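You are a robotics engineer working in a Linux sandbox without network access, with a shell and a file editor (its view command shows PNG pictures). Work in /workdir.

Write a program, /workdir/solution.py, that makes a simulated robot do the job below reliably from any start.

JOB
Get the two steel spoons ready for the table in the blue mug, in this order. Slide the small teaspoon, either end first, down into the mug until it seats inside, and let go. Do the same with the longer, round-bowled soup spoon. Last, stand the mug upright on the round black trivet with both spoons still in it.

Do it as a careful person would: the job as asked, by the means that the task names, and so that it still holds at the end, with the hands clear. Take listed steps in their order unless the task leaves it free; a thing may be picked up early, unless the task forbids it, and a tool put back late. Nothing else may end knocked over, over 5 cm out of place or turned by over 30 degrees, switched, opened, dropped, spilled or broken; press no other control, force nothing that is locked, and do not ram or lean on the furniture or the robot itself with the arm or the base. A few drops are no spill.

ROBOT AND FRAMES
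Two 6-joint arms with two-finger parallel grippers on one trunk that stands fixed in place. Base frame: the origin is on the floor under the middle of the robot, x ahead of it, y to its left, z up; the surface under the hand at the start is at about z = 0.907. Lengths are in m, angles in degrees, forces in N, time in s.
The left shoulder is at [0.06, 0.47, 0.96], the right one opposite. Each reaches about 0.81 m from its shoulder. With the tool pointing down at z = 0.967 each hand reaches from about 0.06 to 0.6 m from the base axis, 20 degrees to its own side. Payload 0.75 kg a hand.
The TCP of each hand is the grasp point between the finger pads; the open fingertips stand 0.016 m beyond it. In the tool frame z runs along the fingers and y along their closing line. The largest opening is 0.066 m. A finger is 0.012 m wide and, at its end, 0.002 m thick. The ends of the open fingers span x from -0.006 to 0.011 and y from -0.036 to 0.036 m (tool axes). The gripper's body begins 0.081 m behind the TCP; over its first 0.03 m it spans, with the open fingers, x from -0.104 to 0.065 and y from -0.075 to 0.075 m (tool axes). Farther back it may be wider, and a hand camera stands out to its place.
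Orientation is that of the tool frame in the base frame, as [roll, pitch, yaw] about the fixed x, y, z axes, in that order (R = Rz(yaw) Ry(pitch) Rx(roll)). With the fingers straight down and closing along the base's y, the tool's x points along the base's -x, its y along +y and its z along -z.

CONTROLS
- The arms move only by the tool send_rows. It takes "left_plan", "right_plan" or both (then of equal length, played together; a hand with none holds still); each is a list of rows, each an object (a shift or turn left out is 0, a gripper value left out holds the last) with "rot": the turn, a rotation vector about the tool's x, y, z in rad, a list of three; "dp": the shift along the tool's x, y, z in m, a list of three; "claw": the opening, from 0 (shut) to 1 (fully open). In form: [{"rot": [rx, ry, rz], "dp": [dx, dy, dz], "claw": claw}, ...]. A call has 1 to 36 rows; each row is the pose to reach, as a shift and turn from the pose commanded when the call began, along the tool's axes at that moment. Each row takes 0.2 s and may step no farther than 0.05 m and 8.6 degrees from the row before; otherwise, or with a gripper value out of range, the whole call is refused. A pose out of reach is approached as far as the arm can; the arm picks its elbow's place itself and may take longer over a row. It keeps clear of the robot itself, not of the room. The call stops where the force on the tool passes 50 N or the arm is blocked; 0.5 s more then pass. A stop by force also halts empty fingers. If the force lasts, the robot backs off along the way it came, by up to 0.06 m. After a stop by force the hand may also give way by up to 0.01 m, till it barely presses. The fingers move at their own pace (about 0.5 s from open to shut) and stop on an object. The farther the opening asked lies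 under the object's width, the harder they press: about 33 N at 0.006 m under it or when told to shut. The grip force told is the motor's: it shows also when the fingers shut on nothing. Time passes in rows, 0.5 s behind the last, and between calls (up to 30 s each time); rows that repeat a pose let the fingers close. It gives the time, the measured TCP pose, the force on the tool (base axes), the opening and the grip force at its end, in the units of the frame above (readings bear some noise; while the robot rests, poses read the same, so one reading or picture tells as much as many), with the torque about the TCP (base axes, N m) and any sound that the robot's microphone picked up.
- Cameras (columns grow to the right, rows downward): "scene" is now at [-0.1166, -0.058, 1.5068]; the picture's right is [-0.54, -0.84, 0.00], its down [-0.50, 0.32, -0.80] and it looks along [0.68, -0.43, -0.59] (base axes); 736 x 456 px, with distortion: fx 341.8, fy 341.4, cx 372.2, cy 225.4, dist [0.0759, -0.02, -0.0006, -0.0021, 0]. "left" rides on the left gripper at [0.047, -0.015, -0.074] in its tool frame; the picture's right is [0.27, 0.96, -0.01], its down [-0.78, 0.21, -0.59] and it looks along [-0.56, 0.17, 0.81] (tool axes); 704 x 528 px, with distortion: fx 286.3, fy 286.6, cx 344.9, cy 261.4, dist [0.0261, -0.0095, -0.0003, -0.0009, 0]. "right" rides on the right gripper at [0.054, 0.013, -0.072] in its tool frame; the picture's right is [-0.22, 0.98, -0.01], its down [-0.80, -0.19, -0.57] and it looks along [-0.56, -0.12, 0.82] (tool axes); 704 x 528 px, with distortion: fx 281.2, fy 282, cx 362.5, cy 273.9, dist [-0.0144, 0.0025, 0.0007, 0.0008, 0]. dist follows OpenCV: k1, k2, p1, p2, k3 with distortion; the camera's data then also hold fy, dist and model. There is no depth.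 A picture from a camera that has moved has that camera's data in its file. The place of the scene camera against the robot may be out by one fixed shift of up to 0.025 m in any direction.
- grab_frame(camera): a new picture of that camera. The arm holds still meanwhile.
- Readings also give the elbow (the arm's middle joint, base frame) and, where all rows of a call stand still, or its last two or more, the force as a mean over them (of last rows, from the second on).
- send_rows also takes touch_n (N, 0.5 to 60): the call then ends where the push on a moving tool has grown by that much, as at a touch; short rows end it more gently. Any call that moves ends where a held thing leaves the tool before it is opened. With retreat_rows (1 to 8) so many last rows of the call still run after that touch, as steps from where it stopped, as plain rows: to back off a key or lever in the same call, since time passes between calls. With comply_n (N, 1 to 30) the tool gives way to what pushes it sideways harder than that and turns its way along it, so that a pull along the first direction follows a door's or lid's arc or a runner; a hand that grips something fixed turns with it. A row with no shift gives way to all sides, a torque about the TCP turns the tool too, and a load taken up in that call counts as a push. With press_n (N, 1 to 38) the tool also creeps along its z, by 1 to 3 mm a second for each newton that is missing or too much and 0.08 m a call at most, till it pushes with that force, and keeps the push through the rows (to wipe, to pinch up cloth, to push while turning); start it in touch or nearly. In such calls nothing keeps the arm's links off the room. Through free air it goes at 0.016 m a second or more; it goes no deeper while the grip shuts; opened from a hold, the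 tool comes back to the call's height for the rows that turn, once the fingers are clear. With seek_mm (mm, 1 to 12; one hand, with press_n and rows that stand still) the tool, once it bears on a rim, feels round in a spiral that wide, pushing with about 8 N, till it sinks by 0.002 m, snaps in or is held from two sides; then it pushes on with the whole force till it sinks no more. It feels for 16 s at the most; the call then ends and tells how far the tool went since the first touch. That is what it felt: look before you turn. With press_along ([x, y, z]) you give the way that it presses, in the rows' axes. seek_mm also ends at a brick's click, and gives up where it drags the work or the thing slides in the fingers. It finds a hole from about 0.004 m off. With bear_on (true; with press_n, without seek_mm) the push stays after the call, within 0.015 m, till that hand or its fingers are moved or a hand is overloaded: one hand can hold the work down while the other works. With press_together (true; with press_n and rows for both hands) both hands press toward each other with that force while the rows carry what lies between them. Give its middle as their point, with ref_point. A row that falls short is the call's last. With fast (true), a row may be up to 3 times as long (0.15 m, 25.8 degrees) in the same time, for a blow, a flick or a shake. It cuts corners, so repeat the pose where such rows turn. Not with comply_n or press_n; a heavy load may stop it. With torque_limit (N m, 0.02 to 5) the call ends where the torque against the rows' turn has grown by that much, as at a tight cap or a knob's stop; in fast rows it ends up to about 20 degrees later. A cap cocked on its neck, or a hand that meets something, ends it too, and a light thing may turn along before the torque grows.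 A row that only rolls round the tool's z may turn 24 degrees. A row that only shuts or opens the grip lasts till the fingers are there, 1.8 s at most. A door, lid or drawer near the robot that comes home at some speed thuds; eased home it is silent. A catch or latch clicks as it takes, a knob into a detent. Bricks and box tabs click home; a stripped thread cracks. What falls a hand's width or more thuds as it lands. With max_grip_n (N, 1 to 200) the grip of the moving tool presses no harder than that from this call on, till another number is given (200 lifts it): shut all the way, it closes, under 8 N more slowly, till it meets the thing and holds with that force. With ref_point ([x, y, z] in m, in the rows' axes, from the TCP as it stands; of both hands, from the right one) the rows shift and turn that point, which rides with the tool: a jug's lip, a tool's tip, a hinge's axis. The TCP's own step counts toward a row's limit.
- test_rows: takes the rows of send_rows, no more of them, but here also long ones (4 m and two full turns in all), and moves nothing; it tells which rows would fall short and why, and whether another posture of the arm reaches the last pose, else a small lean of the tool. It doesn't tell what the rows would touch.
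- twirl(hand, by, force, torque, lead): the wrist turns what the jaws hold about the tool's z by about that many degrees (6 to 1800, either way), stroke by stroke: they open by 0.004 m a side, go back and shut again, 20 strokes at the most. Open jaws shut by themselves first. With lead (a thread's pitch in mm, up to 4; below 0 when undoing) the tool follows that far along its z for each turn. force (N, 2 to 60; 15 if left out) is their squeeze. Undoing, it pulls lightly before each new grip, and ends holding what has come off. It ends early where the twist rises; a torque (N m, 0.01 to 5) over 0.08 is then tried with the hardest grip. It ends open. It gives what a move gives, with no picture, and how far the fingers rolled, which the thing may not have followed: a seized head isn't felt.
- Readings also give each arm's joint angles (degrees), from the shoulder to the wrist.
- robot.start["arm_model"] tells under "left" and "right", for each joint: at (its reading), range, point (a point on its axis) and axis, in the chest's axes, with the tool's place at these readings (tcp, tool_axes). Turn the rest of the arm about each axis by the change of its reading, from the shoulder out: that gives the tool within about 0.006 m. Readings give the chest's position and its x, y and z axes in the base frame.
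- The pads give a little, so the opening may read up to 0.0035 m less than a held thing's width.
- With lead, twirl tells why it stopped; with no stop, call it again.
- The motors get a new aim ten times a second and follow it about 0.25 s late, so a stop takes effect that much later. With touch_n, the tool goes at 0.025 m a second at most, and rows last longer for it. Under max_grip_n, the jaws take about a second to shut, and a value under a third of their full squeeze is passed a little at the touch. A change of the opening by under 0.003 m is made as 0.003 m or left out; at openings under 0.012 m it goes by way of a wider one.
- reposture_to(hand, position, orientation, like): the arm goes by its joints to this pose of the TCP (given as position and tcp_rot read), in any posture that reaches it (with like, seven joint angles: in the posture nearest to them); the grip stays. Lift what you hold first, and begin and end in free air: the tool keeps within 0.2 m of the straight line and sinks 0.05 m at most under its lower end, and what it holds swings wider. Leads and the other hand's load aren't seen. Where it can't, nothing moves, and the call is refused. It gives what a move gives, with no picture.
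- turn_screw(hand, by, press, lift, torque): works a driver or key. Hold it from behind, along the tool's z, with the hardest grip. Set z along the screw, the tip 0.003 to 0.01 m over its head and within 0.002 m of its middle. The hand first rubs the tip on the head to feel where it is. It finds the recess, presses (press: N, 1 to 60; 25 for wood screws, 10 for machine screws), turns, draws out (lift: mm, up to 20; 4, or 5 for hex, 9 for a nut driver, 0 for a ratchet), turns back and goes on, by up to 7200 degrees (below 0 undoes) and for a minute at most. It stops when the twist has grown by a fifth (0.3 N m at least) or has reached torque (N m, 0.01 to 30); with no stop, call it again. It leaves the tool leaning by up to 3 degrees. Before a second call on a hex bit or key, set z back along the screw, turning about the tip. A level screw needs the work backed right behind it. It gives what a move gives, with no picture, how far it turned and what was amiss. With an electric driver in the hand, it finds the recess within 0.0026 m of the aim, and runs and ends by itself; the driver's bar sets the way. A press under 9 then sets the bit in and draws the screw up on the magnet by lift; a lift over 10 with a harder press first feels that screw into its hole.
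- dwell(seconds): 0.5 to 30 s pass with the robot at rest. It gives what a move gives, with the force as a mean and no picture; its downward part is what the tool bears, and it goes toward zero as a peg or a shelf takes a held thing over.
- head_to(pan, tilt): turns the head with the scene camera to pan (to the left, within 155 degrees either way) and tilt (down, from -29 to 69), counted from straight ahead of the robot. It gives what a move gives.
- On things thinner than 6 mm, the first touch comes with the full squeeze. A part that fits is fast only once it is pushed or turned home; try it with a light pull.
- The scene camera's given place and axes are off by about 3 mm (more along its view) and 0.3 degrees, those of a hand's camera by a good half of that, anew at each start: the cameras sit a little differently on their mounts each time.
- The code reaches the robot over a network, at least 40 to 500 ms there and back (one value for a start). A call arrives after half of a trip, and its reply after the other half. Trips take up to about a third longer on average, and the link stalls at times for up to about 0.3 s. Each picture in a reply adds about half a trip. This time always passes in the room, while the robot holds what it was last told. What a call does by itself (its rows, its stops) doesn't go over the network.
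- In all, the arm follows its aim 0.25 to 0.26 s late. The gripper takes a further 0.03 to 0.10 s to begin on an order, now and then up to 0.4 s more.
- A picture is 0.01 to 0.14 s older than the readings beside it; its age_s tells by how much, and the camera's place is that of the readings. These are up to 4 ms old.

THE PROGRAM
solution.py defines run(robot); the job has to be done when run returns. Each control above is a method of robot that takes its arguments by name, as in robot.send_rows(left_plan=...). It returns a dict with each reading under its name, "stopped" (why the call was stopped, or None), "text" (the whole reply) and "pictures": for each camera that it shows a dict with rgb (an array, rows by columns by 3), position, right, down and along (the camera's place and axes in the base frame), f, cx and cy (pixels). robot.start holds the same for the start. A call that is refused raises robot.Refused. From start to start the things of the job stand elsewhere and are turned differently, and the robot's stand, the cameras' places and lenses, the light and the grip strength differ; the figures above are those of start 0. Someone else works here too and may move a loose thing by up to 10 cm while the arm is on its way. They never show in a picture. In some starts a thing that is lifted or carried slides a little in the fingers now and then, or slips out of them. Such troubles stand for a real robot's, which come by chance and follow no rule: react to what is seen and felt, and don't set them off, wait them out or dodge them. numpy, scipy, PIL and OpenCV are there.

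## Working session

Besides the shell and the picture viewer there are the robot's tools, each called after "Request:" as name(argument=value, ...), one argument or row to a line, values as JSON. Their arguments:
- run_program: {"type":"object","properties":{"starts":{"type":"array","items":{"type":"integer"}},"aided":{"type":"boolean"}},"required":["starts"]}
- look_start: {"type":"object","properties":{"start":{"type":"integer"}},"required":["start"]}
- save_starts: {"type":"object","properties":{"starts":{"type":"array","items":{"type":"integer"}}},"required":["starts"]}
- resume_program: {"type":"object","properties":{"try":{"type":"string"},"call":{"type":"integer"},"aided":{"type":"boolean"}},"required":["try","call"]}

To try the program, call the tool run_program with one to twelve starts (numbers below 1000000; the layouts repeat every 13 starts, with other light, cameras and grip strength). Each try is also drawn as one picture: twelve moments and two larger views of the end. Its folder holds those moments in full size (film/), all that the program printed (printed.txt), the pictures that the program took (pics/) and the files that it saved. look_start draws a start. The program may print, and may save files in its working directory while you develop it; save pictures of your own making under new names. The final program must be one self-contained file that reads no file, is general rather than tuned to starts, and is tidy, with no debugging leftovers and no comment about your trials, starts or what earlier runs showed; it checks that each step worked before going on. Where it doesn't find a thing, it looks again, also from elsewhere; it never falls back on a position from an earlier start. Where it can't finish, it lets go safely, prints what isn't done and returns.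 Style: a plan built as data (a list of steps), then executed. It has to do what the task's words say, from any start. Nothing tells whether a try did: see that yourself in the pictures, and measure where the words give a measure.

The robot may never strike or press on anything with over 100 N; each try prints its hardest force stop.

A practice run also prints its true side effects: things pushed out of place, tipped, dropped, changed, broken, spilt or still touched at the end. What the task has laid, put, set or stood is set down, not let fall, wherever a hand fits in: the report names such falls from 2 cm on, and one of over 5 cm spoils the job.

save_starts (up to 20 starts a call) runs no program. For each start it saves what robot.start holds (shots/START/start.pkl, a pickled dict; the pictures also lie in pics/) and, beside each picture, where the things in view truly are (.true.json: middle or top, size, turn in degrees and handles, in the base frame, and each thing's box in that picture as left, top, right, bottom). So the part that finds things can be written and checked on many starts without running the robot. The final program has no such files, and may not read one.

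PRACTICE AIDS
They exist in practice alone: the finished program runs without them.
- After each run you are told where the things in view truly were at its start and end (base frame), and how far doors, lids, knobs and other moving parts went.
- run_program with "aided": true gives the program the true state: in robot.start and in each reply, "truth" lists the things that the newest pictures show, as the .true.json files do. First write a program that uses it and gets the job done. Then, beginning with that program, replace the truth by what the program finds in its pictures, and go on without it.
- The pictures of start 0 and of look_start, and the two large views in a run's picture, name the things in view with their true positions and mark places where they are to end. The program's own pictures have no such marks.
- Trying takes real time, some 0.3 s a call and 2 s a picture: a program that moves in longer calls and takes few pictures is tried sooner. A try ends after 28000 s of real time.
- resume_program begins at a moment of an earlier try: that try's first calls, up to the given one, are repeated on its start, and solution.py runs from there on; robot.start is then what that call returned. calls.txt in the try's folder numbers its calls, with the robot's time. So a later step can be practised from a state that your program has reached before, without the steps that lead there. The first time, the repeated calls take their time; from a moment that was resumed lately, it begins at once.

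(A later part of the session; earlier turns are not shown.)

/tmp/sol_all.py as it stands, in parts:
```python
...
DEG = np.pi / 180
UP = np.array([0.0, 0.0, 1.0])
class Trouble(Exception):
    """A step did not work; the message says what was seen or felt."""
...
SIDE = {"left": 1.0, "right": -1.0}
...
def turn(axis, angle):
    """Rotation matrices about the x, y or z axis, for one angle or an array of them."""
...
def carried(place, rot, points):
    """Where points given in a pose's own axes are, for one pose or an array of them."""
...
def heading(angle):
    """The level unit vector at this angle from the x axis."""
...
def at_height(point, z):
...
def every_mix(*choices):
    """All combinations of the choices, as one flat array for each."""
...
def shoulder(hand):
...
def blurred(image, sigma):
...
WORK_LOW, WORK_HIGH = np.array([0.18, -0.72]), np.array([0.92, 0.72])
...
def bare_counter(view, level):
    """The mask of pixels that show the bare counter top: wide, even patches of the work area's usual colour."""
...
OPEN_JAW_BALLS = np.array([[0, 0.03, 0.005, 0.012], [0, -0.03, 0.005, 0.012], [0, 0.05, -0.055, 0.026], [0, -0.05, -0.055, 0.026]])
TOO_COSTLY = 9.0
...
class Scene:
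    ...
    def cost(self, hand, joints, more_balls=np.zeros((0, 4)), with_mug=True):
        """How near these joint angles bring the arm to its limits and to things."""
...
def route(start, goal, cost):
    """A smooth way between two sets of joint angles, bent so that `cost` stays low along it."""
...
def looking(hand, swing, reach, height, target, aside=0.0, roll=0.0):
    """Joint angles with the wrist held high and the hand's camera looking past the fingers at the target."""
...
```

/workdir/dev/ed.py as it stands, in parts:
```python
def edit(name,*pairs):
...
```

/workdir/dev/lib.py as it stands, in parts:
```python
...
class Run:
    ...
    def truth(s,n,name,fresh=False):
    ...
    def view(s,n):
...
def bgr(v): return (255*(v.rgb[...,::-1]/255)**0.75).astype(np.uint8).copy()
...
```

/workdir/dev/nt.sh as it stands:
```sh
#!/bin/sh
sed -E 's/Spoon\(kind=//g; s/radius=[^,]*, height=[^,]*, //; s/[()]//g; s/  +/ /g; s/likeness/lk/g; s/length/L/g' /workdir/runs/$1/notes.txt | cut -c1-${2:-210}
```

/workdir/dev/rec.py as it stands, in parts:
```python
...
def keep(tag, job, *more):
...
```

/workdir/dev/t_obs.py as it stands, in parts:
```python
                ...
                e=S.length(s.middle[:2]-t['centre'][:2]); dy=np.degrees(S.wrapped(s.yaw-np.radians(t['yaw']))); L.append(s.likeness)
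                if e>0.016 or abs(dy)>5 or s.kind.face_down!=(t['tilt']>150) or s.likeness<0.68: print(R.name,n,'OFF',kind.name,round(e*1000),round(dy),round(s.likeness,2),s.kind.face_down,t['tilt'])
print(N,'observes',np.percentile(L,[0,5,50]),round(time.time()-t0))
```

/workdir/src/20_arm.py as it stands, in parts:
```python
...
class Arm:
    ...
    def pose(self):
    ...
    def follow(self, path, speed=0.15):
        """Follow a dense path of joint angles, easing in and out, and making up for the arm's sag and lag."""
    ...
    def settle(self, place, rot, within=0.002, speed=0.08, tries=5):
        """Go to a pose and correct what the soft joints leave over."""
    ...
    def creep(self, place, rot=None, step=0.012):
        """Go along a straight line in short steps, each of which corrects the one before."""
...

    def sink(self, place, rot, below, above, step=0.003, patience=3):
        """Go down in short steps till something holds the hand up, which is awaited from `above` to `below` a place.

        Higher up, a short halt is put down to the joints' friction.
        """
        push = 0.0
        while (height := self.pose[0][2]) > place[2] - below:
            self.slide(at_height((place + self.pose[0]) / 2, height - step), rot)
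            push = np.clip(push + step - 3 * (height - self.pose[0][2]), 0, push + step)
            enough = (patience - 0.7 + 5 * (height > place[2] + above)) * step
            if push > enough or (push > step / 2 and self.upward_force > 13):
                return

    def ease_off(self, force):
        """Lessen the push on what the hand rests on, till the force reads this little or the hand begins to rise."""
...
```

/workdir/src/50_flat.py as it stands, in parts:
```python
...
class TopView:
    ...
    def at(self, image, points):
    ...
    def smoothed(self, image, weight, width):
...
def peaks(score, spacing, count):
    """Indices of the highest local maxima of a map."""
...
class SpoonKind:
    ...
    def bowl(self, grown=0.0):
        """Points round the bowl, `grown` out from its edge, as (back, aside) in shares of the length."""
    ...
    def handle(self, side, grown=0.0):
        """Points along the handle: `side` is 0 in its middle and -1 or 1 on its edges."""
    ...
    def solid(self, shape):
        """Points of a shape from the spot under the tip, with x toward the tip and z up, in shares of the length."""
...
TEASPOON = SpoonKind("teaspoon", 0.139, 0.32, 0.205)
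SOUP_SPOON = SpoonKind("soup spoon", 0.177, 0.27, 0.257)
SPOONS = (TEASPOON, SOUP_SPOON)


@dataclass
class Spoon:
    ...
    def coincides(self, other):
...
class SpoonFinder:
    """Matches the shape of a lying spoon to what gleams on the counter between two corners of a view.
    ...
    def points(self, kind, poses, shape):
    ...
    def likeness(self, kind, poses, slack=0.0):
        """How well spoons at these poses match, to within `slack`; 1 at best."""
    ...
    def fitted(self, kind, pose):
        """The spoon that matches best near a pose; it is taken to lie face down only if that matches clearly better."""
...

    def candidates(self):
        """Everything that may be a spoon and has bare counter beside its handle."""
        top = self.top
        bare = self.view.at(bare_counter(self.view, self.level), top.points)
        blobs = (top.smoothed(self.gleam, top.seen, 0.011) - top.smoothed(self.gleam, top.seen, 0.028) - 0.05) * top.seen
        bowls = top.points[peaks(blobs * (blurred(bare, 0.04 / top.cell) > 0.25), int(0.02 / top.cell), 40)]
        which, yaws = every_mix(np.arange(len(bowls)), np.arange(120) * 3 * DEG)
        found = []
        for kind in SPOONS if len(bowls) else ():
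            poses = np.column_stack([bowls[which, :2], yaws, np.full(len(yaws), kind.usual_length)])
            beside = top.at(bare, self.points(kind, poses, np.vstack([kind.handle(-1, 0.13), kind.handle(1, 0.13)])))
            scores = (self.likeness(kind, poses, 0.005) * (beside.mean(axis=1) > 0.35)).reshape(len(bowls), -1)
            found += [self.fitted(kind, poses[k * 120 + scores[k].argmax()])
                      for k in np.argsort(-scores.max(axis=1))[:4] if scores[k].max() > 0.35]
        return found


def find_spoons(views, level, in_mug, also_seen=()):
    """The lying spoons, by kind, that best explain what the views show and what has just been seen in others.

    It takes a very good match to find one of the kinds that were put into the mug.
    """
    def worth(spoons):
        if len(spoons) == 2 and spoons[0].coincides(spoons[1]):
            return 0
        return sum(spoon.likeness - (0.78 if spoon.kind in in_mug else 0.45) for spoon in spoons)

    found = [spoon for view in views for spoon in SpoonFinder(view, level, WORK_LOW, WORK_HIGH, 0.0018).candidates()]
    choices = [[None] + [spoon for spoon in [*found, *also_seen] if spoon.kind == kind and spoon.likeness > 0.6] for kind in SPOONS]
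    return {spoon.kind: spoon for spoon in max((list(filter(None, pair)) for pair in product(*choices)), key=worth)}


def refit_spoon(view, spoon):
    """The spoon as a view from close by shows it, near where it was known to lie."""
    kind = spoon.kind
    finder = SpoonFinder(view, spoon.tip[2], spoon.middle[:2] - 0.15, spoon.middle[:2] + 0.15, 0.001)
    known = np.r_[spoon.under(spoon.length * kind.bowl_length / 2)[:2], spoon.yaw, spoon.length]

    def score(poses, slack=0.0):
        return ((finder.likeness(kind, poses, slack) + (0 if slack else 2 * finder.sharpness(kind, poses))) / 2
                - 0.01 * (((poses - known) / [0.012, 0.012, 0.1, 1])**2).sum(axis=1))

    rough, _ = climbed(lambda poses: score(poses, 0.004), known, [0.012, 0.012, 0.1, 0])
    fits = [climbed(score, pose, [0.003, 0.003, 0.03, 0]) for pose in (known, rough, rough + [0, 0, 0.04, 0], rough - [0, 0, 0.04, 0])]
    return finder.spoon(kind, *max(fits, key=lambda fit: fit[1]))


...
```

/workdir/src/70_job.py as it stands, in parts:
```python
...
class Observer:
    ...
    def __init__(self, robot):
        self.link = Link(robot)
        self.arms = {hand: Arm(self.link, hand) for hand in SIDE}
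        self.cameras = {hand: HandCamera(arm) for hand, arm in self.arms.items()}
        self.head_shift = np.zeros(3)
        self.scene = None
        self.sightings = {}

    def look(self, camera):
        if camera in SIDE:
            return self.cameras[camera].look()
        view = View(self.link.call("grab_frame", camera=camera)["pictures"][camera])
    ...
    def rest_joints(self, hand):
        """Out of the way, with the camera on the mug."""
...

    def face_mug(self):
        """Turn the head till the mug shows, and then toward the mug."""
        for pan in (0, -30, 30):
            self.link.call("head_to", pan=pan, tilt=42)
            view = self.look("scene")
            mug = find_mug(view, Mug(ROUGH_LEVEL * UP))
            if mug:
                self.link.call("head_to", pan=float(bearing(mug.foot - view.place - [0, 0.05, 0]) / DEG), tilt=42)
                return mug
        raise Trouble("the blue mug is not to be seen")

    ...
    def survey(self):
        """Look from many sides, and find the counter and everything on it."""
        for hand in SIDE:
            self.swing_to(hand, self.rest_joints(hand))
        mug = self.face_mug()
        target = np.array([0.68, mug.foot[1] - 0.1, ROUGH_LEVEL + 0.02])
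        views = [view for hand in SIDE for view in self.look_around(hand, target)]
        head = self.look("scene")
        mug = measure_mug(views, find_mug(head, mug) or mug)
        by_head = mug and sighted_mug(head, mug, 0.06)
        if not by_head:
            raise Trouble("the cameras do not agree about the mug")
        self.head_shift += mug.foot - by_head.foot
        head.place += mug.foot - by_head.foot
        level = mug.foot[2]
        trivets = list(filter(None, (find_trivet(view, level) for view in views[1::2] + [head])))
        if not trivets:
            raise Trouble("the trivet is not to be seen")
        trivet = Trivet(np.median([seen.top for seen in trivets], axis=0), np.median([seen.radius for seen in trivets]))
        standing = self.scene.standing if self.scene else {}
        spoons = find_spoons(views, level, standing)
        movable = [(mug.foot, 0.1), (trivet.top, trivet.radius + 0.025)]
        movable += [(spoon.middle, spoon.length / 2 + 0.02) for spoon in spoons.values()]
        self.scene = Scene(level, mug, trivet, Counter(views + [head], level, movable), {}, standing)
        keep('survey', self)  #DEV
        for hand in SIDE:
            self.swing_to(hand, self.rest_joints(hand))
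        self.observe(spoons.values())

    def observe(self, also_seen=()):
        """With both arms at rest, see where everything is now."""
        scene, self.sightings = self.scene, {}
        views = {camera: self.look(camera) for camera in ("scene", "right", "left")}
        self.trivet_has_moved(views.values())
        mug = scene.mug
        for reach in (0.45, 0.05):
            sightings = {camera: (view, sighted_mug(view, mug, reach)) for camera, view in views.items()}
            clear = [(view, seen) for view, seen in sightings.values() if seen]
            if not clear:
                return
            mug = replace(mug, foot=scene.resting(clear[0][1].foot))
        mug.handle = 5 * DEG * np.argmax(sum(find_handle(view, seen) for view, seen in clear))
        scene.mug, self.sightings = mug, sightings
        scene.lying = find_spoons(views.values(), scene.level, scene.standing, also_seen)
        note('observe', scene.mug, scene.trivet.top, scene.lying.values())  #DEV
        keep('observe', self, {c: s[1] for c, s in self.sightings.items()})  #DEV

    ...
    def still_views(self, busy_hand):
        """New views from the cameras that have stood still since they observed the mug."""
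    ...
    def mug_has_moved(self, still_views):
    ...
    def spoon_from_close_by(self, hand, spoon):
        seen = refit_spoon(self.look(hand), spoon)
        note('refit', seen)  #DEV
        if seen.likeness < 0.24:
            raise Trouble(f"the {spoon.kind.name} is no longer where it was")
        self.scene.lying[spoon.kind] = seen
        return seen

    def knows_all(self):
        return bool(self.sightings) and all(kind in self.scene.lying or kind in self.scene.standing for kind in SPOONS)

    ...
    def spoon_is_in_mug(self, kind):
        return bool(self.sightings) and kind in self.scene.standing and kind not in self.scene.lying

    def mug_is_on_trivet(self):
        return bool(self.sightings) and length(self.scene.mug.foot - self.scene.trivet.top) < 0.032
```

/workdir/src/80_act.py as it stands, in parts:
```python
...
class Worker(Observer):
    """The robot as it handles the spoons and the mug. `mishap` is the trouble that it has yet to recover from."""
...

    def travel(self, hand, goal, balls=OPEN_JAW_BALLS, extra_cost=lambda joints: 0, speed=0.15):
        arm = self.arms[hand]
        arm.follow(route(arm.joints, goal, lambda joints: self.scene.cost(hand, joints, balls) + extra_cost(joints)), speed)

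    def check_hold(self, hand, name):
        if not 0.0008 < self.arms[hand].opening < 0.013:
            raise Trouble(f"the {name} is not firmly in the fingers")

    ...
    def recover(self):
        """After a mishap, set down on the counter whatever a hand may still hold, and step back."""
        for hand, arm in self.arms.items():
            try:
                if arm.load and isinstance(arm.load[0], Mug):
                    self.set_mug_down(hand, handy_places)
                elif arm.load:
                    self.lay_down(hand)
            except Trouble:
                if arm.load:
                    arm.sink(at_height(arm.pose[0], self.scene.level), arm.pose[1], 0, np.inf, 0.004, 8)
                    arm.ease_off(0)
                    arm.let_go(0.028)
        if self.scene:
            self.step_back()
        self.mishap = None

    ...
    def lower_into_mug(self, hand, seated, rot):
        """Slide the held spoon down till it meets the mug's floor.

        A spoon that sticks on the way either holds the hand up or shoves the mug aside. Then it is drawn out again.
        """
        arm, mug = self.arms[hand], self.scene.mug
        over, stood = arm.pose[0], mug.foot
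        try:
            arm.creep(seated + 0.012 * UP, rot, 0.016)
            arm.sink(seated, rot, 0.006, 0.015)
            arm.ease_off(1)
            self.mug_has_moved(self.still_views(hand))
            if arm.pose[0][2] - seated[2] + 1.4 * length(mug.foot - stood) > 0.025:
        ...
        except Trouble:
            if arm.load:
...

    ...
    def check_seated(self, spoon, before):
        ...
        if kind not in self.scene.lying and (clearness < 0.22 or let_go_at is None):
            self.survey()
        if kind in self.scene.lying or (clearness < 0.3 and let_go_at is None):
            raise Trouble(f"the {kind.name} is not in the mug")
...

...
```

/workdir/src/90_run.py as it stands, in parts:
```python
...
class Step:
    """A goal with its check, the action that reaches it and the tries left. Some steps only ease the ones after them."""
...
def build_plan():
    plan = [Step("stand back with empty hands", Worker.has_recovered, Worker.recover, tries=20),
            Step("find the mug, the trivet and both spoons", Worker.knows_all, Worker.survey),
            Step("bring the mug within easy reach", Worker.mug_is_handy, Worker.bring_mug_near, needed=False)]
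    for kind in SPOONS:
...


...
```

```bash
cd /workdir; for d in runs/030*52* runs/030*57*; do echo $d; cat $d/printed.txt | head -30; cut -c1-220 $d/notes.txt | head -40; done
```

```text
runs/030_start52
Not done: find the mug, the trivet and both spoons; seat the soup spoon in the mug; stand the mug on the trivet
0 STEP find the mug, the trivet and both spoons
69 observe Mug(foot=([ 0.383, -0.192,  0.907]), radius=(0.037), height=(0.092), handle=(2.268)) [ 0.565  -0.475   0.925] ([Spoon(kind=teaspoon, tip=([ 0.518 , -0.161,  0.907]), yaw=(1.816), length=(0.131), likeness=(0.83
69 STEP seat the teaspoon in the mug
69 grip 0.477 SpoonGrip(hand='right', back=(0.088), tilt=(0.523), roll=(0.0), skew=(0.0))
71 refit Spoon(kind=teaspoon, tip=([ 0.521 , -0.161,  0.907]), yaw=(1.811), length=(0.131), likeness=(0.572))
74 refit Spoon(kind=teaspoon, tip=([ 0.521, -0.164,  0.907]), yaw=(1.811), length=(0.131), likeness=(0.489))
83 level -0.003
84 last Spoon(kind=teaspoon, tip=([ 0.521 , -0.158,  0.904]), yaw=(1.802), length=(0.131), likeness=(0.383))
87 insertion 0.015 -29.999 22.0
90 watch [([-0.000, -0.    ,  0.    ]), ([ 0.000, -0.000,  0.    ])]
90 in hand 0.421 0.421 2.0 -3.0 -0.005
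93 watch [([-0.000, -0.000,  0.    ]), ([-0.    ,  0.000,  0.    ])]
93 in hand 0.491 0.491 2.0 -3.0 0.0
112 watch [([-0.011,  0.005 , -0.    ]), ([-0.010,  0.005,  0.    ])]
112 seated [-0.000 -0.000 -0.003]
125 observe Mug(foot=([ 0.373, -0.193,  0.907]), radius=(0.037), height=(0.092), handle=(2.181)) [ 0.565  -0.475   0.925] ([])
125 handle 0.647 -32.000
125 STEP find the mug, the trivet and both spoons
194 observe Mug(foot=([ 0.374, -0.193,  0.909]), radius=(0.037), height=(0.092), handle=(2.181)) [ 0.562 -0.477  0.927] ([])
194 STEP find the mug, the trivet and both spoons
263 observe Mug(foot=([ 0.374, -0.193,  0.908 ]), radius=(0.037), height=(0.092), handle=(2.181)) [ 0.565  -0.476  0.926 ] ([])
263 STEP find the mug, the trivet and both spoons
332 observe Mug(foot=([ 0.374, -0.193,  0.908]), radius=(0.037), height=(0.092), handle=(2.181)) [ 0.565  -0.476  0.926] ([])
332 STEP find the mug, the trivet and both spoons
401 observe Mug(foot=([ 0.374, -0.193,  0.908]), radius=(0.037), height=(0.092), handle=(2.181)) [ 0.565  -0.475   0.926] ([])
401 STEP find the mug, the trivet and both spoons
470 observe Mug(foot=([ 0.375, -0.194 ,  0.906]), radius=(0.037), height=(0.092), handle=(2.181)) [ 0.566 -0.477  0.924] ([])
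runs/030_start57
While trying to lay the teaspoon ready to hand: stopped in row 5 (left hand): the held thing left the tool; the commanded pose is now the measured one
While trying to seat the teaspoon in the mug: stopped in row 4 (left hand): the held thing left the tool; the commanded pose is now the measured one
With the soup spoon in hand: stopped in row 8 (right hand): the held thing left the tool; the commanded pose is now the measured one
While trying to seat the soup spoon in the mug: the soup spoon is not in the mug
With the soup spoon in hand: the spoon does not go down into the mug
While trying to seat the soup spoon in the mug: the soup spoon is not in the mug
With the soup spoon in hand: the spoon does not go down into the mug
While trying to seat the soup spoon in the mug: the soup spoon is not in the mug
With the soup spoon in hand: the spoon does not go down into the mug
While trying to seat the soup spoon in the mug: the soup spoon is not in the mug
With the soup spoon in hand: stopped in row 18 (right hand): the held thing left the tool; the commanded pose is now the measured one
While trying to seat the soup spoon in the mug: the soup spoon is not in the mug
With the soup spoon in hand: the spoon does not go down into the mug
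While trying to seat the soup spoon in the mug: the soup spoon is not in the mug
With the soup spoon in hand: the spoon does not go down into the mug
While trying to seat the soup spoon in the mug: the soup spoon is not in the mug
With the soup spoon in hand: the spoon does not go down into the mug
While trying to seat the soup spoon in the mug: the soup spoon is not in the mug
Not done: seat the soup spoon in the mug; stand the mug on the trivet
0 STEP find the mug, the trivet and both spoons
69 observe Mug(foot=([ 0.493, -0.065,  0.908]), radius=(0.041), height=(0.094), handle=(3.054)) [ 0.635  -0.232  0.926] ([Spoon(kind=teaspoon, tip=([0.661, 0.107, 0.908]), yaw=(1.405), length=(0.143), likeness=(0.857)), 
69 STEP lay the teaspoon ready to hand
69 fetch 5.525 SpoonGrip(hand='left', back=(0.064), tilt=(-0.872), roll=(3.141), skew=(0.698))
71 refit Spoon(kind=teaspoon, tip=([0.663, 0.105, 0.908]), yaw=(1.444), length=(0.143), likeness=(0.486))
75 refit Spoon(kind=teaspoon, tip=([0.667, 0.111, 0.908]), yaw=(1.402), length=(0.143), likeness=(0.462))
84 level -0.000
85 last Spoon(kind=teaspoon, tip=([0.672, 0.109, 0.907]), yaw=(1.467), length=(0.143), likeness=(0.412))
87 TROUBLE stopped in row 5 (left hand): the held thing left the tool; the commanded pose is now the measured one
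87 STEP stand back with empty hands
95 observe Mug(foot=([ 0.493, -0.065,  0.908]), radius=(0.041), height=(0.094), handle=(3.141)) [ 0.635  -0.232  0.926] ([Spoon(kind=teaspoon, tip=([0.616, 0.098, 0.908]), yaw=(2.067), length=(0.151), likeness=(0.743)), 
95 STEP lay the teaspoon ready to hand
95 fetch 3.235 SpoonGrip(hand='left', back=(0.068), tilt=(-0.872), roll=(3.141), skew=(0.174))
97 refit Spoon(kind=teaspoon, tip=([0.617, 0.095, 0.908]), yaw=(2.098), length=(0.151), likeness=(0.460))
102 refit Spoon(kind=teaspoon, tip=([0.621 , 0.095, 0.908]), yaw=(2.065), length=(0.151), likeness=(0.275))
113 level -0.001
114 last Spoon(kind=teaspoon, tip=([0.617, 0.105, 0.907]), yaw=(1.997), length=(0.151), likeness=(0.286))
137 observe Mug(foot=([ 0.493, -0.065,  0.908]), radius=(0.041), height=(0.094), handle=(3.141)) [ 0.635  -0.232  0.926] ([Spoon(kind=teaspoon, tip=([0.517, 0.278, 0.908]), yaw=(1.103), length=(0.139), likeness=(0.760)),
137 STEP seat the teaspoon in the mug
137 grip 2.007 SpoonGrip(hand='left', back=(0.097), tilt=(0.174), roll=(0.0), skew=(0.0))
139 refit Spoon(kind=teaspoon, tip=([0.518, 0.286, 0.908]), yaw=(1.177), length=(0.139), likeness=(0.536))
144 refit Spoon(kind=teaspoon, tip=([0.521, 0.29  , 0.908]), yaw=(1.167), length=(0.139), likeness=(0.484))
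155 level -0.000
156 last Spoon(kind=teaspoon, tip=([0.519, 0.287, 0.907]), yaw=(1.170), length=(0.139), likeness=(0.422))
158 TROUBLE stopped in row 4 (left hand): the held thing left the tool; the commanded pose is now the measured one
158 STEP stand back with empty hands
166 observe Mug(foot=([ 0.493, -0.065,  0.908]), radius=(0.041), height=(0.094), handle=(3.054)) [ 0.635  -0.232  0.926] ([Spoon(kind=teaspoon, tip=([0.513, 0.287 , 0.908]), yaw=(1.215), length=(0.145), likeness=(0.833))
166 STEP seat the teaspoon in the mug
166 grip 2.494 SpoonGrip(hand='left', back=(0.101), tilt=(0.174), roll=(0.0), skew=(0.0))
168 refit Spoon(kind=teaspoon, tip=([0.512, 0.29  , 0.908]), yaw=(1.222), length=(0.145), likeness=(0.532))
171 refit Spoon(kind=teaspoon, tip=([0.511, 0.289, 0.908]), yaw=(1.223), length=(0.145), likeness=(0.492))
180 level -0.001
181 last Spoon(kind=teaspoon, tip=([0.513, 0.292, 0.907]), yaw=(1.223), length=(0.145), likeness=(0.500))
184 insertion 1.382 -29.999 8.0
188 watch [([-0.000, -0.000,  0.    ]), ([ 0.000,  0.000, -0.    ])]
188 in hand 0.581 0.531 6.0 0.0 -0.005
192 watch [([-0.000, -0.000, -0.    ]), ([ 0.000,  0.000, -0.    ])]
192 in hand 0.614 0.545 6.0 0.0 -0.01
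216 watch [([-0.003,  0.002,  0.    ]), ([-0.004,  0.002, -0.    ])]
216 seated [-0.001 -0.001 -0.006 ]
```

```bash
cd /workdir/dev; python3 - <<'E'
from lib import *
R=Run('030_start52')
ims=[]
for n in (67,68,69,123,124,125):
    v=R.view(n); ims.append(cv2.resize(bgr(v),(600,430)))
cv2.imwrite('/tmp/a.png',np.vstack([np.hstack(ims[:3]),np.hstack(ims[3:])]))
print(R.truth(125,'soup spoon'))
E
./nt.sh 030_start52 400 | head -3
```

```text
{'name': 'soup spoon', 'centre': [0.324, -0.431, 0.916], 'size': [0.17, 0.043, 0.018], 'yaw': 81.0, 'tilt': 0, 'foot_top_z': [0.907, 0.924], 'handles': [[0.32, -0.454, 0.915]]}
0 STEP find the mug, the trivet and both spoons
69 observe Mugfoot=[ 0.383, -0.192, 0.907], handle=2.268 [ 0.565 -0.475 0.925] [teaspoon, tip=[ 0.518 , -0.161, 0.907], yaw=1.816, L=0.131, lk=0.837, soup, tip=[ 0.332, -0.346, 0.907], yaw=1.443, L=0.166, lk=0.618]
69 STEP seat the teaspoon in the mug
```

View /tmp/a.png

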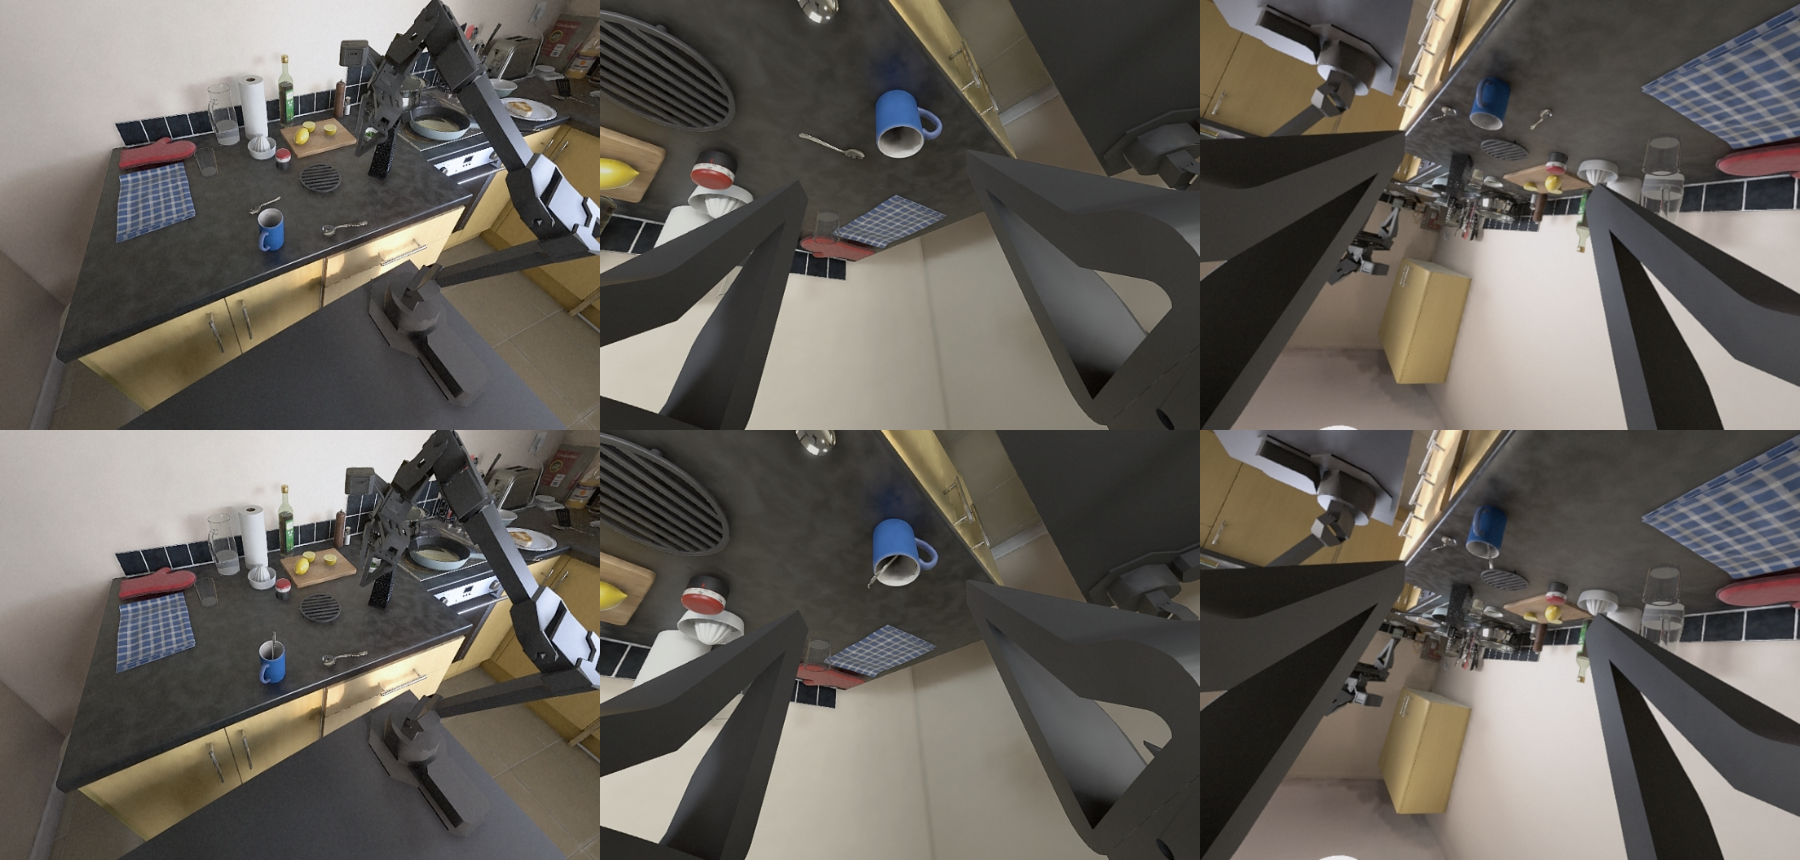

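```bash
cd /workdir; cp -r src old/src_030; cd dev; python3 - <<'E'
from ed import edit
edit('20_arm.py',
'''    def sink(self, place, rot, below, above, step=0.003, patience=3):
        """Go down in short steps till something holds the hand up, which is awaited from `above` to `below` a place.

        Higher up, a short halt is put down to the joints' friction.
        """''',
'''    def sink(self, place, rot, below, above, step=0.003, patience=3, has_touched=lambda: False):
        """Go down in short steps till something holds the hand up, which is awaited from `above` to `below` a place.

        Higher up, a short halt is put down to the joints' friction. `has_touched` tells of a touch too light to feel.
        """''',
'''(push > step / 2 and self.upward_force > 13):''','''(push > step / 2 and self.upward_force > 13) or has_touched():''')
edit('80_act.py',
('''        """Slide the held spoon down till it meets the mug's floor.''','''        except Trouble:
            if arm.load:
                arm.settle(over'''),
'''        """Slide the held spoon down till the mug's floor holds it up or the mug gives way to it.

        A spoon that sticks higher up is drawn out again.
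        """
        def mug_gives_way():
            return self.mug_has_moved(self.still_views(hand))

        arm = self.arms[hand]
        over = arm.pose[0]
        try:
            arm.creep(seated + 0.012 * UP, rot, 0.016)
            mug_gives_way()
            arm.sink(seated, rot, 0.006, 0.015, has_touched=mug_gives_way)
            arm.ease_off(1)
            if arm.pose[0][2] > seated[2] + 0.025:
                raise Trouble("the spoon does not go down into the mug")
''',
'''            self.survey()
        if kind in''','''            self.observe(self.spoons_from_above())
        if kind in''')
edit('50_flat.py',
('''    def candidates(self):''','''def refit_spoon'''),
'''    def candidates(self):
        """Everything that may be a spoon; the less bare counter there is around it, the less it counts as one."""
        top = self.top
        bare = self.view.at(bare_counter(self.view, self.level), top.points)

        def crowding(spoon, shape):
            return 1 - top.at(bare, carried(spoon.tip, turn("z", spoon.yaw), spoon.length * spoon.kind.solid(shape))).mean()

        blobs = (top.smoothed(self.gleam, top.seen, 0.011) - top.smoothed(self.gleam, top.seen, 0.028) - 0.05) * top.seen
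        bowls = top.points[peaks(blobs * (blurred(bare, 0.04 / top.cell) > 0.25), int(0.02 / top.cell), 40)]
        which, yaws = every_mix(np.arange(len(bowls)), np.arange(120) * 3 * DEG)
        for kind in SPOONS if len(bowls) else ():
            poses = np.column_stack([bowls[which, :2], yaws, np.full(len(yaws), kind.usual_length)])
            beside = np.vstack([kind.handle(-1, 0.13), kind.handle(1, 0.13)])
            in_the_open = top.at(bare, self.points(kind, poses, beside)).mean(axis=1) > 0.35
            scores = (self.likeness(kind, poses, 0.005) * in_the_open).reshape(len(bowls), -1)
            for k in np.argsort(-scores.max(axis=1))[:4]:
                if scores[k].max() > 0.35:
                    spoon = self.fitted(kind, poses[k * 120 + scores[k].argmax()])
                    spoon.likeness -= 0.1 * (crowding(spoon, kind.bowl(0.12)) + crowding(spoon, beside))
                    yield spoon


def possible_spoons(views, level):
    return [spoon for view in views for spoon in SpoonFinder(view, level, WORK_LOW, WORK_HIGH, 0.0018).candidates()]


def likeliest_spoons(possible, lying, in_mug, enough):
    """The lying spoons, by kind, that are the likeliest of the possible ones.

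    A poorer match than `enough` will do where a spoon was lying; the kinds that were put into the mug need a very good one.
    """
    def is_credible(spoon):
        as_before = spoon.kind in lying and spoon.coincides(lying[spoon.kind])
        return spoon.likeness > (POOR_MATCH if as_before else enough)

    def worth(spoons):
        if len(spoons) == 2 and spoons[0].coincides(spoons[1]):
            return 0
        return sum(spoon.likeness - (0.75 if spoon.kind in in_mug else POOR_MATCH) for spoon in spoons)

    choices = [[None] + [spoon for spoon in possible if spoon.kind == kind and is_credible(spoon)] for kind in SPOONS]
    return {spoon.kind: spoon for spoon in max((list(filter(None, pair)) for pair in product(*choices)), key=worth)}


''',
'''SPOONS = (TEASPOON, SOUP_SPOON)
''','''SPOONS = (TEASPOON, SOUP_SPOON)
GOOD_MATCH, POOR_MATCH = 0.57, 0.38
''')
edit('70_job.py',
'''        self.sightings = {}

    def look(''','''        self.sightings = {}
        self.vain_searches = 0
        self.chance = np.random.default_rng(0)

    def look(''',
'''    def face_mug(self):''','''    def travel(self, hand, goal, balls=OPEN_JAW_BALLS, extra_cost=lambda joints: 0, speed=0.15):
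        """Go to these joint angles by a way that keeps clear of the things on the counter."""
        arm = self.arms[hand]
        arm.follow(route(arm.joints, goal, lambda joints: self.scene.cost(hand, joints, balls) + extra_cost(joints)), speed)

    def face_mug(self):''',
'''        spoons = find_spoons(views, level, standing)''','''        spoons = likeliest_spoons(possible_spoons(views, level), {}, standing, GOOD_MATCH)''',
'''    def observe(self, also_seen=()):
        """With both arms at rest, see where everything is now."""''','''    def spoons_from_above(self):
        """What may be a spoon, as the hands see it looking down on the counter, from other places each time."""
        views = []
        for hand in SIDE:
            for (reach, ahead), swing in zip([(0.13, 0.02)] * 3 + [(0.27, 0.1)] * 3, [5, -25, -55, -60, -30, 0]):
                swing = (swing + self.chance.uniform(-15, 15)) * DEG * SIDE[hand]
                target = at_height(shoulder(hand) + (reach + ahead) * heading(swing), self.scene.level)
                joints = looking(hand, swing, reach, 0.45, target, roll=self.chance.uniform(-30, 30) * DEG)
                if self.scene.cost(hand, joints, OPEN_JAW_BALLS) < TOO_COSTLY / 3:
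                    self.travel(hand, joints, speed=0.2)
                    views.append(self.look(hand))
            self.travel(hand, self.rest_joints(hand), speed=0.2)
        keep('search', self)  #DEV
        return possible_spoons(views, self.scene.level)

    def search_for_spoons(self):
        """The longer a spoon stays lost, the poorer a match will do."""
        self.observe(self.spoons_from_above(), GOOD_MATCH - 0.03 * self.vain_searches)
        self.vain_searches = 0 if self.knows_spoons() else self.vain_searches + 1

    def observe(self, also_seen=(), enough=GOOD_MATCH):
        """With both arms at rest, see where everything is now. `also_seen` are spoons just seen from elsewhere."""''',
'''        scene.lying = find_spoons(views.values(), scene.level, scene.standing, also_seen)''',
'''        possible = [*possible_spoons(views.values(), scene.level), *also_seen]
        scene.lying = likeliest_spoons(possible, scene.lying, scene.standing, enough)''',
'''        if seen.likeness < 0.24:
''','''        if seen.likeness < 0.24:
            del self.scene.lying[spoon.kind]
''',
'''    def knows_all(self):
        return bool(self.sightings) and all(''','''    def sees_mug(self):
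        return bool(self.sightings)

    def knows_spoons(self):
        return all(''',
'''        return bool(self.sightings) and kind in''','''        return self.sees_mug() and kind in''',
'''        return bool(self.sightings) and length''','''        return self.sees_mug() and length''')
edit('70_job.py','''        return all(kind in self.scene.lying''','''        return self.sees_mug() and all(kind in self.scene.lying''')
edit('80_act.py',('''    def travel(self''','''    def check_hold'''),'')
edit('90_run.py','''            Step("find the mug, the trivet and both spoons", Worker.knows_all, Worker.survey),
''','''            Step("find the mug and the trivet", Worker.sees_mug, Worker.survey),
            Step("find both spoons", Worker.knows_spoons, Worker.search_for_spoons, tries=10),
''')
E
cd ..; ./build.sh; cd dev; sed -i "s/F=S.find_spoons(\[R.view(m) for m in range(n-2,n+1)\],k\['scene'\].level,\(.*\))$/F=S.likeliest_spoons(S.possible_spoons([R.view(m) for m in range(n-2,n+1)],k['scene'].level),{},\1,S.GOOD_MATCH)/; s/s.likeness<0.68/s.likeness<0.62/" t_obs.py; grep -n F= t_obs.py; (timeout 550 python3 t_obs.py 030 > /tmp/o1 &  timeout 550 python3 t_obs.py 029 028 > /tmp/o2; wait); cat /tmp/o1 /tmp/o2
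```

```text
1869 solution.py
11:        F=S.likeliest_spoons(S.possible_spoons([R.view(m) for m in range(n-2,n+1)],k['scene'].level),{},[x for x,t in T.items() if 35<t['tilt']<150],S.GOOD_MATCH)
030_start52 69 MISSED soup spoon [0.324, -0.431, 0.916]
030_start52 125 MISSED soup spoon [0.324, -0.431, 0.916]
030_start54 188 OFF soup spoon 17 1 0.7 False 0
41 observes [0.625 0.647 0.726] 84
029_start58 69 OFF teaspoon 24 0 0.84 False 0
83 observes [0.629 0.71  0.782] 171
```

Request:
run_program(
  starts=[52,57,65,66,67,68,69,70],
  aided=true,
)

```text
start 52: the program ran to its end; ended at 370 s after 282 calls; force stops 0; side effects: none; picture: runs/031_start52/film.png
truly, at the start (base frame, m): teaspoon middle [0.541, -0.224, 0.913], turned 103.0 degrees; mug middle [0.378, -0.178, 0.952], turned 133.0 degrees; soup spoon middle [0.324, -0.431, 0.916], turned 81.0 degrees; trivet middle [0.574, -0.477, 0.915], turned -106.0 degrees
truly, at the end (base frame, m): teaspoon middle [0.575, -0.471, 0.987], turned 157.0 degrees; mug middle [0.55, -0.463, 0.97], turned 139.0 degrees; soup spoon middle [0.571, -0.454, 1.0], turned -107.0 degrees; trivet middle [0.574, -0.477, 0.915], turned -106.0 degrees; box grater middle [0.506, -0.736, 1.025], turned -56.0 degrees
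truly, parts that move: dial turns from 0 (shut) to 355 (open) degrees: 0 at the start, 0 to 0 on the way, 0 at the end; top drawer unit drawer slides from 0 (shut) to 512 (open) mm: 0 at the start, 0 to 0 on the way, 0 at the end; second drawer unit drawer slides from 0 (shut) to 512 (open) mm: 0 at the start, 0 to 0 on the way, 0 at the end
Both spoons are in the mug, and the mug stands on the trivet.

start 57: the program ran to its end; ended at 589 s after 328 calls; force stops 0; side effects: none; picture: runs/031_start57/film.png
truly, at the start (base frame, m): teaspoon middle [0.658, 0.042, 0.917], turned 80.0 degrees; mug middle [0.478, -0.062, 0.956], turned 179.0 degrees; soup spoon middle [0.391, -0.286, 0.919], turned 145.0 degrees; trivet middle [0.644, -0.231, 0.918], turned 67.0 degrees
truly, at the end (base frame, m): teaspoon middle [0.655, -0.236, 0.995], turned 138.0 degrees; mug middle [0.62, -0.243, 0.974], turned -158.0 degrees; soup spoon middle [0.653, -0.214, 1.008], turned -124.0 degrees; trivet middle [0.644, -0.231, 0.918], turned 67.0 degrees; box grater middle [0.535, -0.544, 1.027], turned 32.0 degrees
truly, parts that move: dial turns from 0 (shut) to 355 (open) degrees: 0 at the start, 0 to 0 on the way, 0 at the end; left crockery cupboard door turns from 0 (shut) to 108 (open) degrees: 0 at the start, 0 to 0 on the way, 0 at the end; top drawer unit drawer slides from 0 (shut) to 504 (open) mm: 0 at the start, 0 to 0 on the way, 0 at the end; second drawer unit drawer slides from 0 (shut) to 504 (open) mm: 0 at the start, 0 to 0 on the way, 0 at the end
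While trying to seat the teaspoon in the mug: the teaspoon is no longer where it was
While trying to seat the soup spoon in the mug: stopped in row 4 (right hand): the held thing left the tool; the commanded pose is now the measured one
Both spoons are in the mug, and the mug stands on the trivet.

start 65: the program ran to its end; ended at 337 s after 268 calls; force stops 0; side effects: none; picture: runs/031_start65/film.png
truly, at the start (base frame, m): teaspoon middle [0.541, -0.224, 0.913], turned 103.0 degrees; mug middle [0.378, -0.178, 0.952], turned 133.0 degrees; soup spoon middle [0.324, -0.43, 0.916], turned 81.0 degrees; trivet middle [0.574, -0.476, 0.915], turned -106.0 degrees
truly, at the end (base frame, m): teaspoon middle [0.572, -0.48, 0.986], turned -173.0 degrees; mug middle [0.55, -0.464, 0.97], turned 136.0 degrees; soup spoon middle [0.569, -0.445, 1.007], turned -121.0 degrees; trivet middle [0.574, -0.476, 0.915], turned -106.0 degrees; box grater middle [0.506, -0.735, 1.025], turned -56.0 degrees
truly, parts that move: dial turns from 0 (shut) to 355 (open) degrees: 0 at the start, 0 to 0 on the way, 0 at the end; top drawer unit drawer slides from 0 (shut) to 512 (open) mm: 0 at the start, 0 to 0 on the way, 0 at the end; second drawer unit drawer slides from 0 (shut) to 512 (open) mm: 0 at the start, 0 to 0 on the way, 0 at the end
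Both spoons are in the mug, and the mug stands on the trivet.

start 66: the program ran to its end; ended at 596 s after 353 calls; force stops 0; side effects: none; picture: runs/031_start66/film.png
truly, at the start (base frame, m): teaspoon middle [0.444, 0.388, 0.919], turned 97.0 degrees; mug middle [0.535, 0.14, 0.961], turned -1.0 degrees; soup spoon middle [0.371, -0.03, 0.921], turned 178.0 degrees; trivet middle [0.577, -0.192, 0.921], turned -26.0 degrees; juice glass middle [0.645, -0.452, 0.95], turned -78.0 degrees; lid middle [0.701, 0.204, 1.006], turned 58.0 degrees
truly, at the end (base frame, m): teaspoon middle [0.574, -0.182, 1.0], turned 178.0 degrees; mug middle [0.581, -0.187, 0.98], turned 21.0 degrees; soup spoon middle [0.574, -0.174, 1.012], turned -119.0 degrees; trivet middle [0.577, -0.192, 0.921], turned -26.0 degrees
truly, parts that move: dial turns from 0 (shut) to 355 (open) degrees: 0 at the start, 0 to 0 on the way, 0 at the end; top drawer unit drawer slides from 0 (shut) to 476 (open) mm: 0 at the start, 0 to 0 on the way, 0 at the end; second drawer unit drawer slides from 0 (shut) to 476 (open) mm: 0 at the start, 0 to 0 on the way, 0 at the end
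While trying to seat the soup spoon in the mug: the soup spoon is no longer where it was
Both spoons are in the mug, and the mug stands on the trivet.

start 67: the program ran to its end; ended at 389 s after 309 calls; force stops 0; side effects: none; picture: runs/031_start67/film.png
truly, at the start (base frame, m): teaspoon middle [0.456, 0.247, 0.918], turned -26.0 degrees; mug middle [0.543, 0.098, 0.96], turned 107.0 degrees; soup spoon middle [0.401, -0.292, 0.92], turned 122.0 degrees; trivet middle [0.584, -0.141, 0.92], turned -87.0 degrees; lid middle [0.639, 0.249, 1.005], turned -32.0 degrees
truly, at the end (base frame, m): teaspoon middle [0.589, -0.144, 0.995], turned 140.0 degrees; mug middle [0.584, -0.124, 0.978], turned 76.0 degrees; soup spoon middle [0.585, -0.119, 1.01], turned -106.0 degrees; trivet middle [0.584, -0.141, 0.92], turned -87.0 degrees
truly, parts that move: dial turns from 0 (shut) to 355 (open) degrees: 0 at the start, 0 to 0 on the way, 0 at the end; top drawer unit drawer slides from 0 (shut) to 488 (open) mm: 0 at the start, 0 to 0 on the way, 0 at the end; second drawer unit drawer slides from 0 (shut) to 488 (open) mm: 0 at the start, 0 to 0 on the way, 0 at the end
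Both spoons are in the mug, and the mug stands on the trivet.

start 68: the program ran to its end; ended at 468 s after 380 calls; force stops 0; side effects: none; picture: runs/031_start68/film.png
truly, at the start (base frame, m): teaspoon middle [0.5, 0.267, 0.909], turned 180.0 degrees; mug middle [0.493, 0.09, 0.953], turned 50.0 degrees; soup spoon middle [0.542, -0.234, 0.911], turned -13.0 degrees; trivet middle [0.645, -0.079, 0.912], turned -83.0 degrees
truly, at the end (base frame, m): teaspoon middle [0.638, -0.095, 0.987], turned 75.0 degrees; mug middle [0.647, -0.076, 0.972], turned 47.0 degrees; soup spoon middle [0.652, -0.081, 1.001], turned -158.0 degrees; trivet middle [0.645, -0.079, 0.912], turned -83.0 degrees
truly, parts that move: dial turns from 0 (shut) to 355 (open) degrees: 0 at the start, 0 to 0 on the way, 0 at the end; top drawer unit drawer slides from 0 (shut) to 492 (open) mm: 0 at the start, 0 to 0 on the way, 0 at the end; second drawer unit drawer slides from 0 (shut) to 492 (open) mm: 0 at the start, 0 to 0 on the way, 0 at the end
Both spoons are in the mug, and the mug stands on the trivet.

start 69: the program ran to its end; ended at 557 s after 343 calls; force stops 0; side effects: none; picture: runs/031_start69/film.png
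truly, at the start (base frame, m): teaspoon middle [0.438, 0.152, 0.914], turned -85.0 degrees; mug middle [0.342, -0.096, 0.956], turned -177.0 degrees; soup spoon middle [0.334, -0.38, 0.916], turned 99.0 degrees; trivet middle [0.545, -0.342, 0.917], turned 1.0 degrees; squash bottle cap middle [0.341, -0.625, 1.131], turned -123.0 degrees; squash bottle middle [0.341, -0.625, 1.021], turned -123.0 degrees
truly, at the end (base frame, m): teaspoon middle [0.544, -0.333, 0.987], turned -130.0 degrees; mug middle [0.525, -0.337, 0.975], turned 166.0 degrees; soup spoon middle [0.542, -0.358, 1.003], turned 82.0 degrees; trivet middle [0.545, -0.342, 0.917], turned 1.0 degrees; squash bottle cap middle [0.341, -0.625, 1.131], turned -123.0 degrees; squash bottle middle [0.341, -0.625, 1.021], turned -123.0 degrees
truly, parts that move: dial turns from 0 (shut) to 355 (open) degrees: 0 at the start, 0 to 0 on the way, 0 at the end; top drawer unit drawer slides from 0 (shut) to 506 (open) mm: 0 at the start, 0 to 0 on the way, 0 at the end; second drawer unit drawer slides from 0 (shut) to 506 (open) mm: 0 at the start, 0 to 0 on the way, 0 at the end
While trying to seat the soup spoon in the mug: stopped in row 4 (right hand): the held thing left the tool; the commanded pose is now the measured one
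While trying to stand the mug on the trivet: stopped in row 5 (right hand): the held thing left the tool; the commanded pose is now the measured one
Both spoons are in the mug, and the mug stands on the trivet.

start 70: the program ran to its end; ended at 448 s after 315 calls; force stops 0; side effects: none; picture: runs/031_start70/film.png
truly, at the start (base frame, m): teaspoon middle [0.6, 0.149, 0.917], turned 80.0 degrees; mug middle [0.42, 0.044, 0.959], turned 179.0 degrees; soup spoon middle [0.345, -0.18, 0.919], turned 145.0 degrees; trivet middle [0.583, -0.124, 0.919], turned 67.0 degrees; box grater middle [0.612, -0.393, 1.027], turned 32.0 degrees; juice glass middle [0.622, -0.532, 0.948], turned -92.0 degrees; top drawer unit drawer middle [0.475, -0.309, 0.778], slid to 0.0 (shut 0.0, open 0.475)
truly, at the end (base frame, m): teaspoon middle [0.583, -0.123, 0.996], turned 165.0 degrees; mug middle [0.554, -0.127, 0.978], turned -178.0 degrees; soup spoon middle [0.572, -0.102, 1.011], turned -89.0 degrees; trivet middle [0.583, -0.124, 0.919], turned 67.0 degrees; box grater middle [0.612, -0.393, 1.027], turned 32.0 degrees
truly, parts that move: top drawer unit drawer slides from 0 (shut) to 475 (open) mm: 0 at the start, 0 to 0 on the way, 0 at the end; dial turns from 0 (shut) to 355 (open) degrees: 0 at the start, 0 to 0 on the way, 0 at the end; right crockery cupboard door turns from 0 (shut) to 108 (open) degrees: 0 at the start, 0 to 0 on the way, 0 at the end; second drawer unit drawer slides from 0 (shut) to 475 (open) mm: 0 at the start, 0 to 0 on the way, 0 at the end
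Both spoons are in the mug, and the mug stands on the trivet.
```

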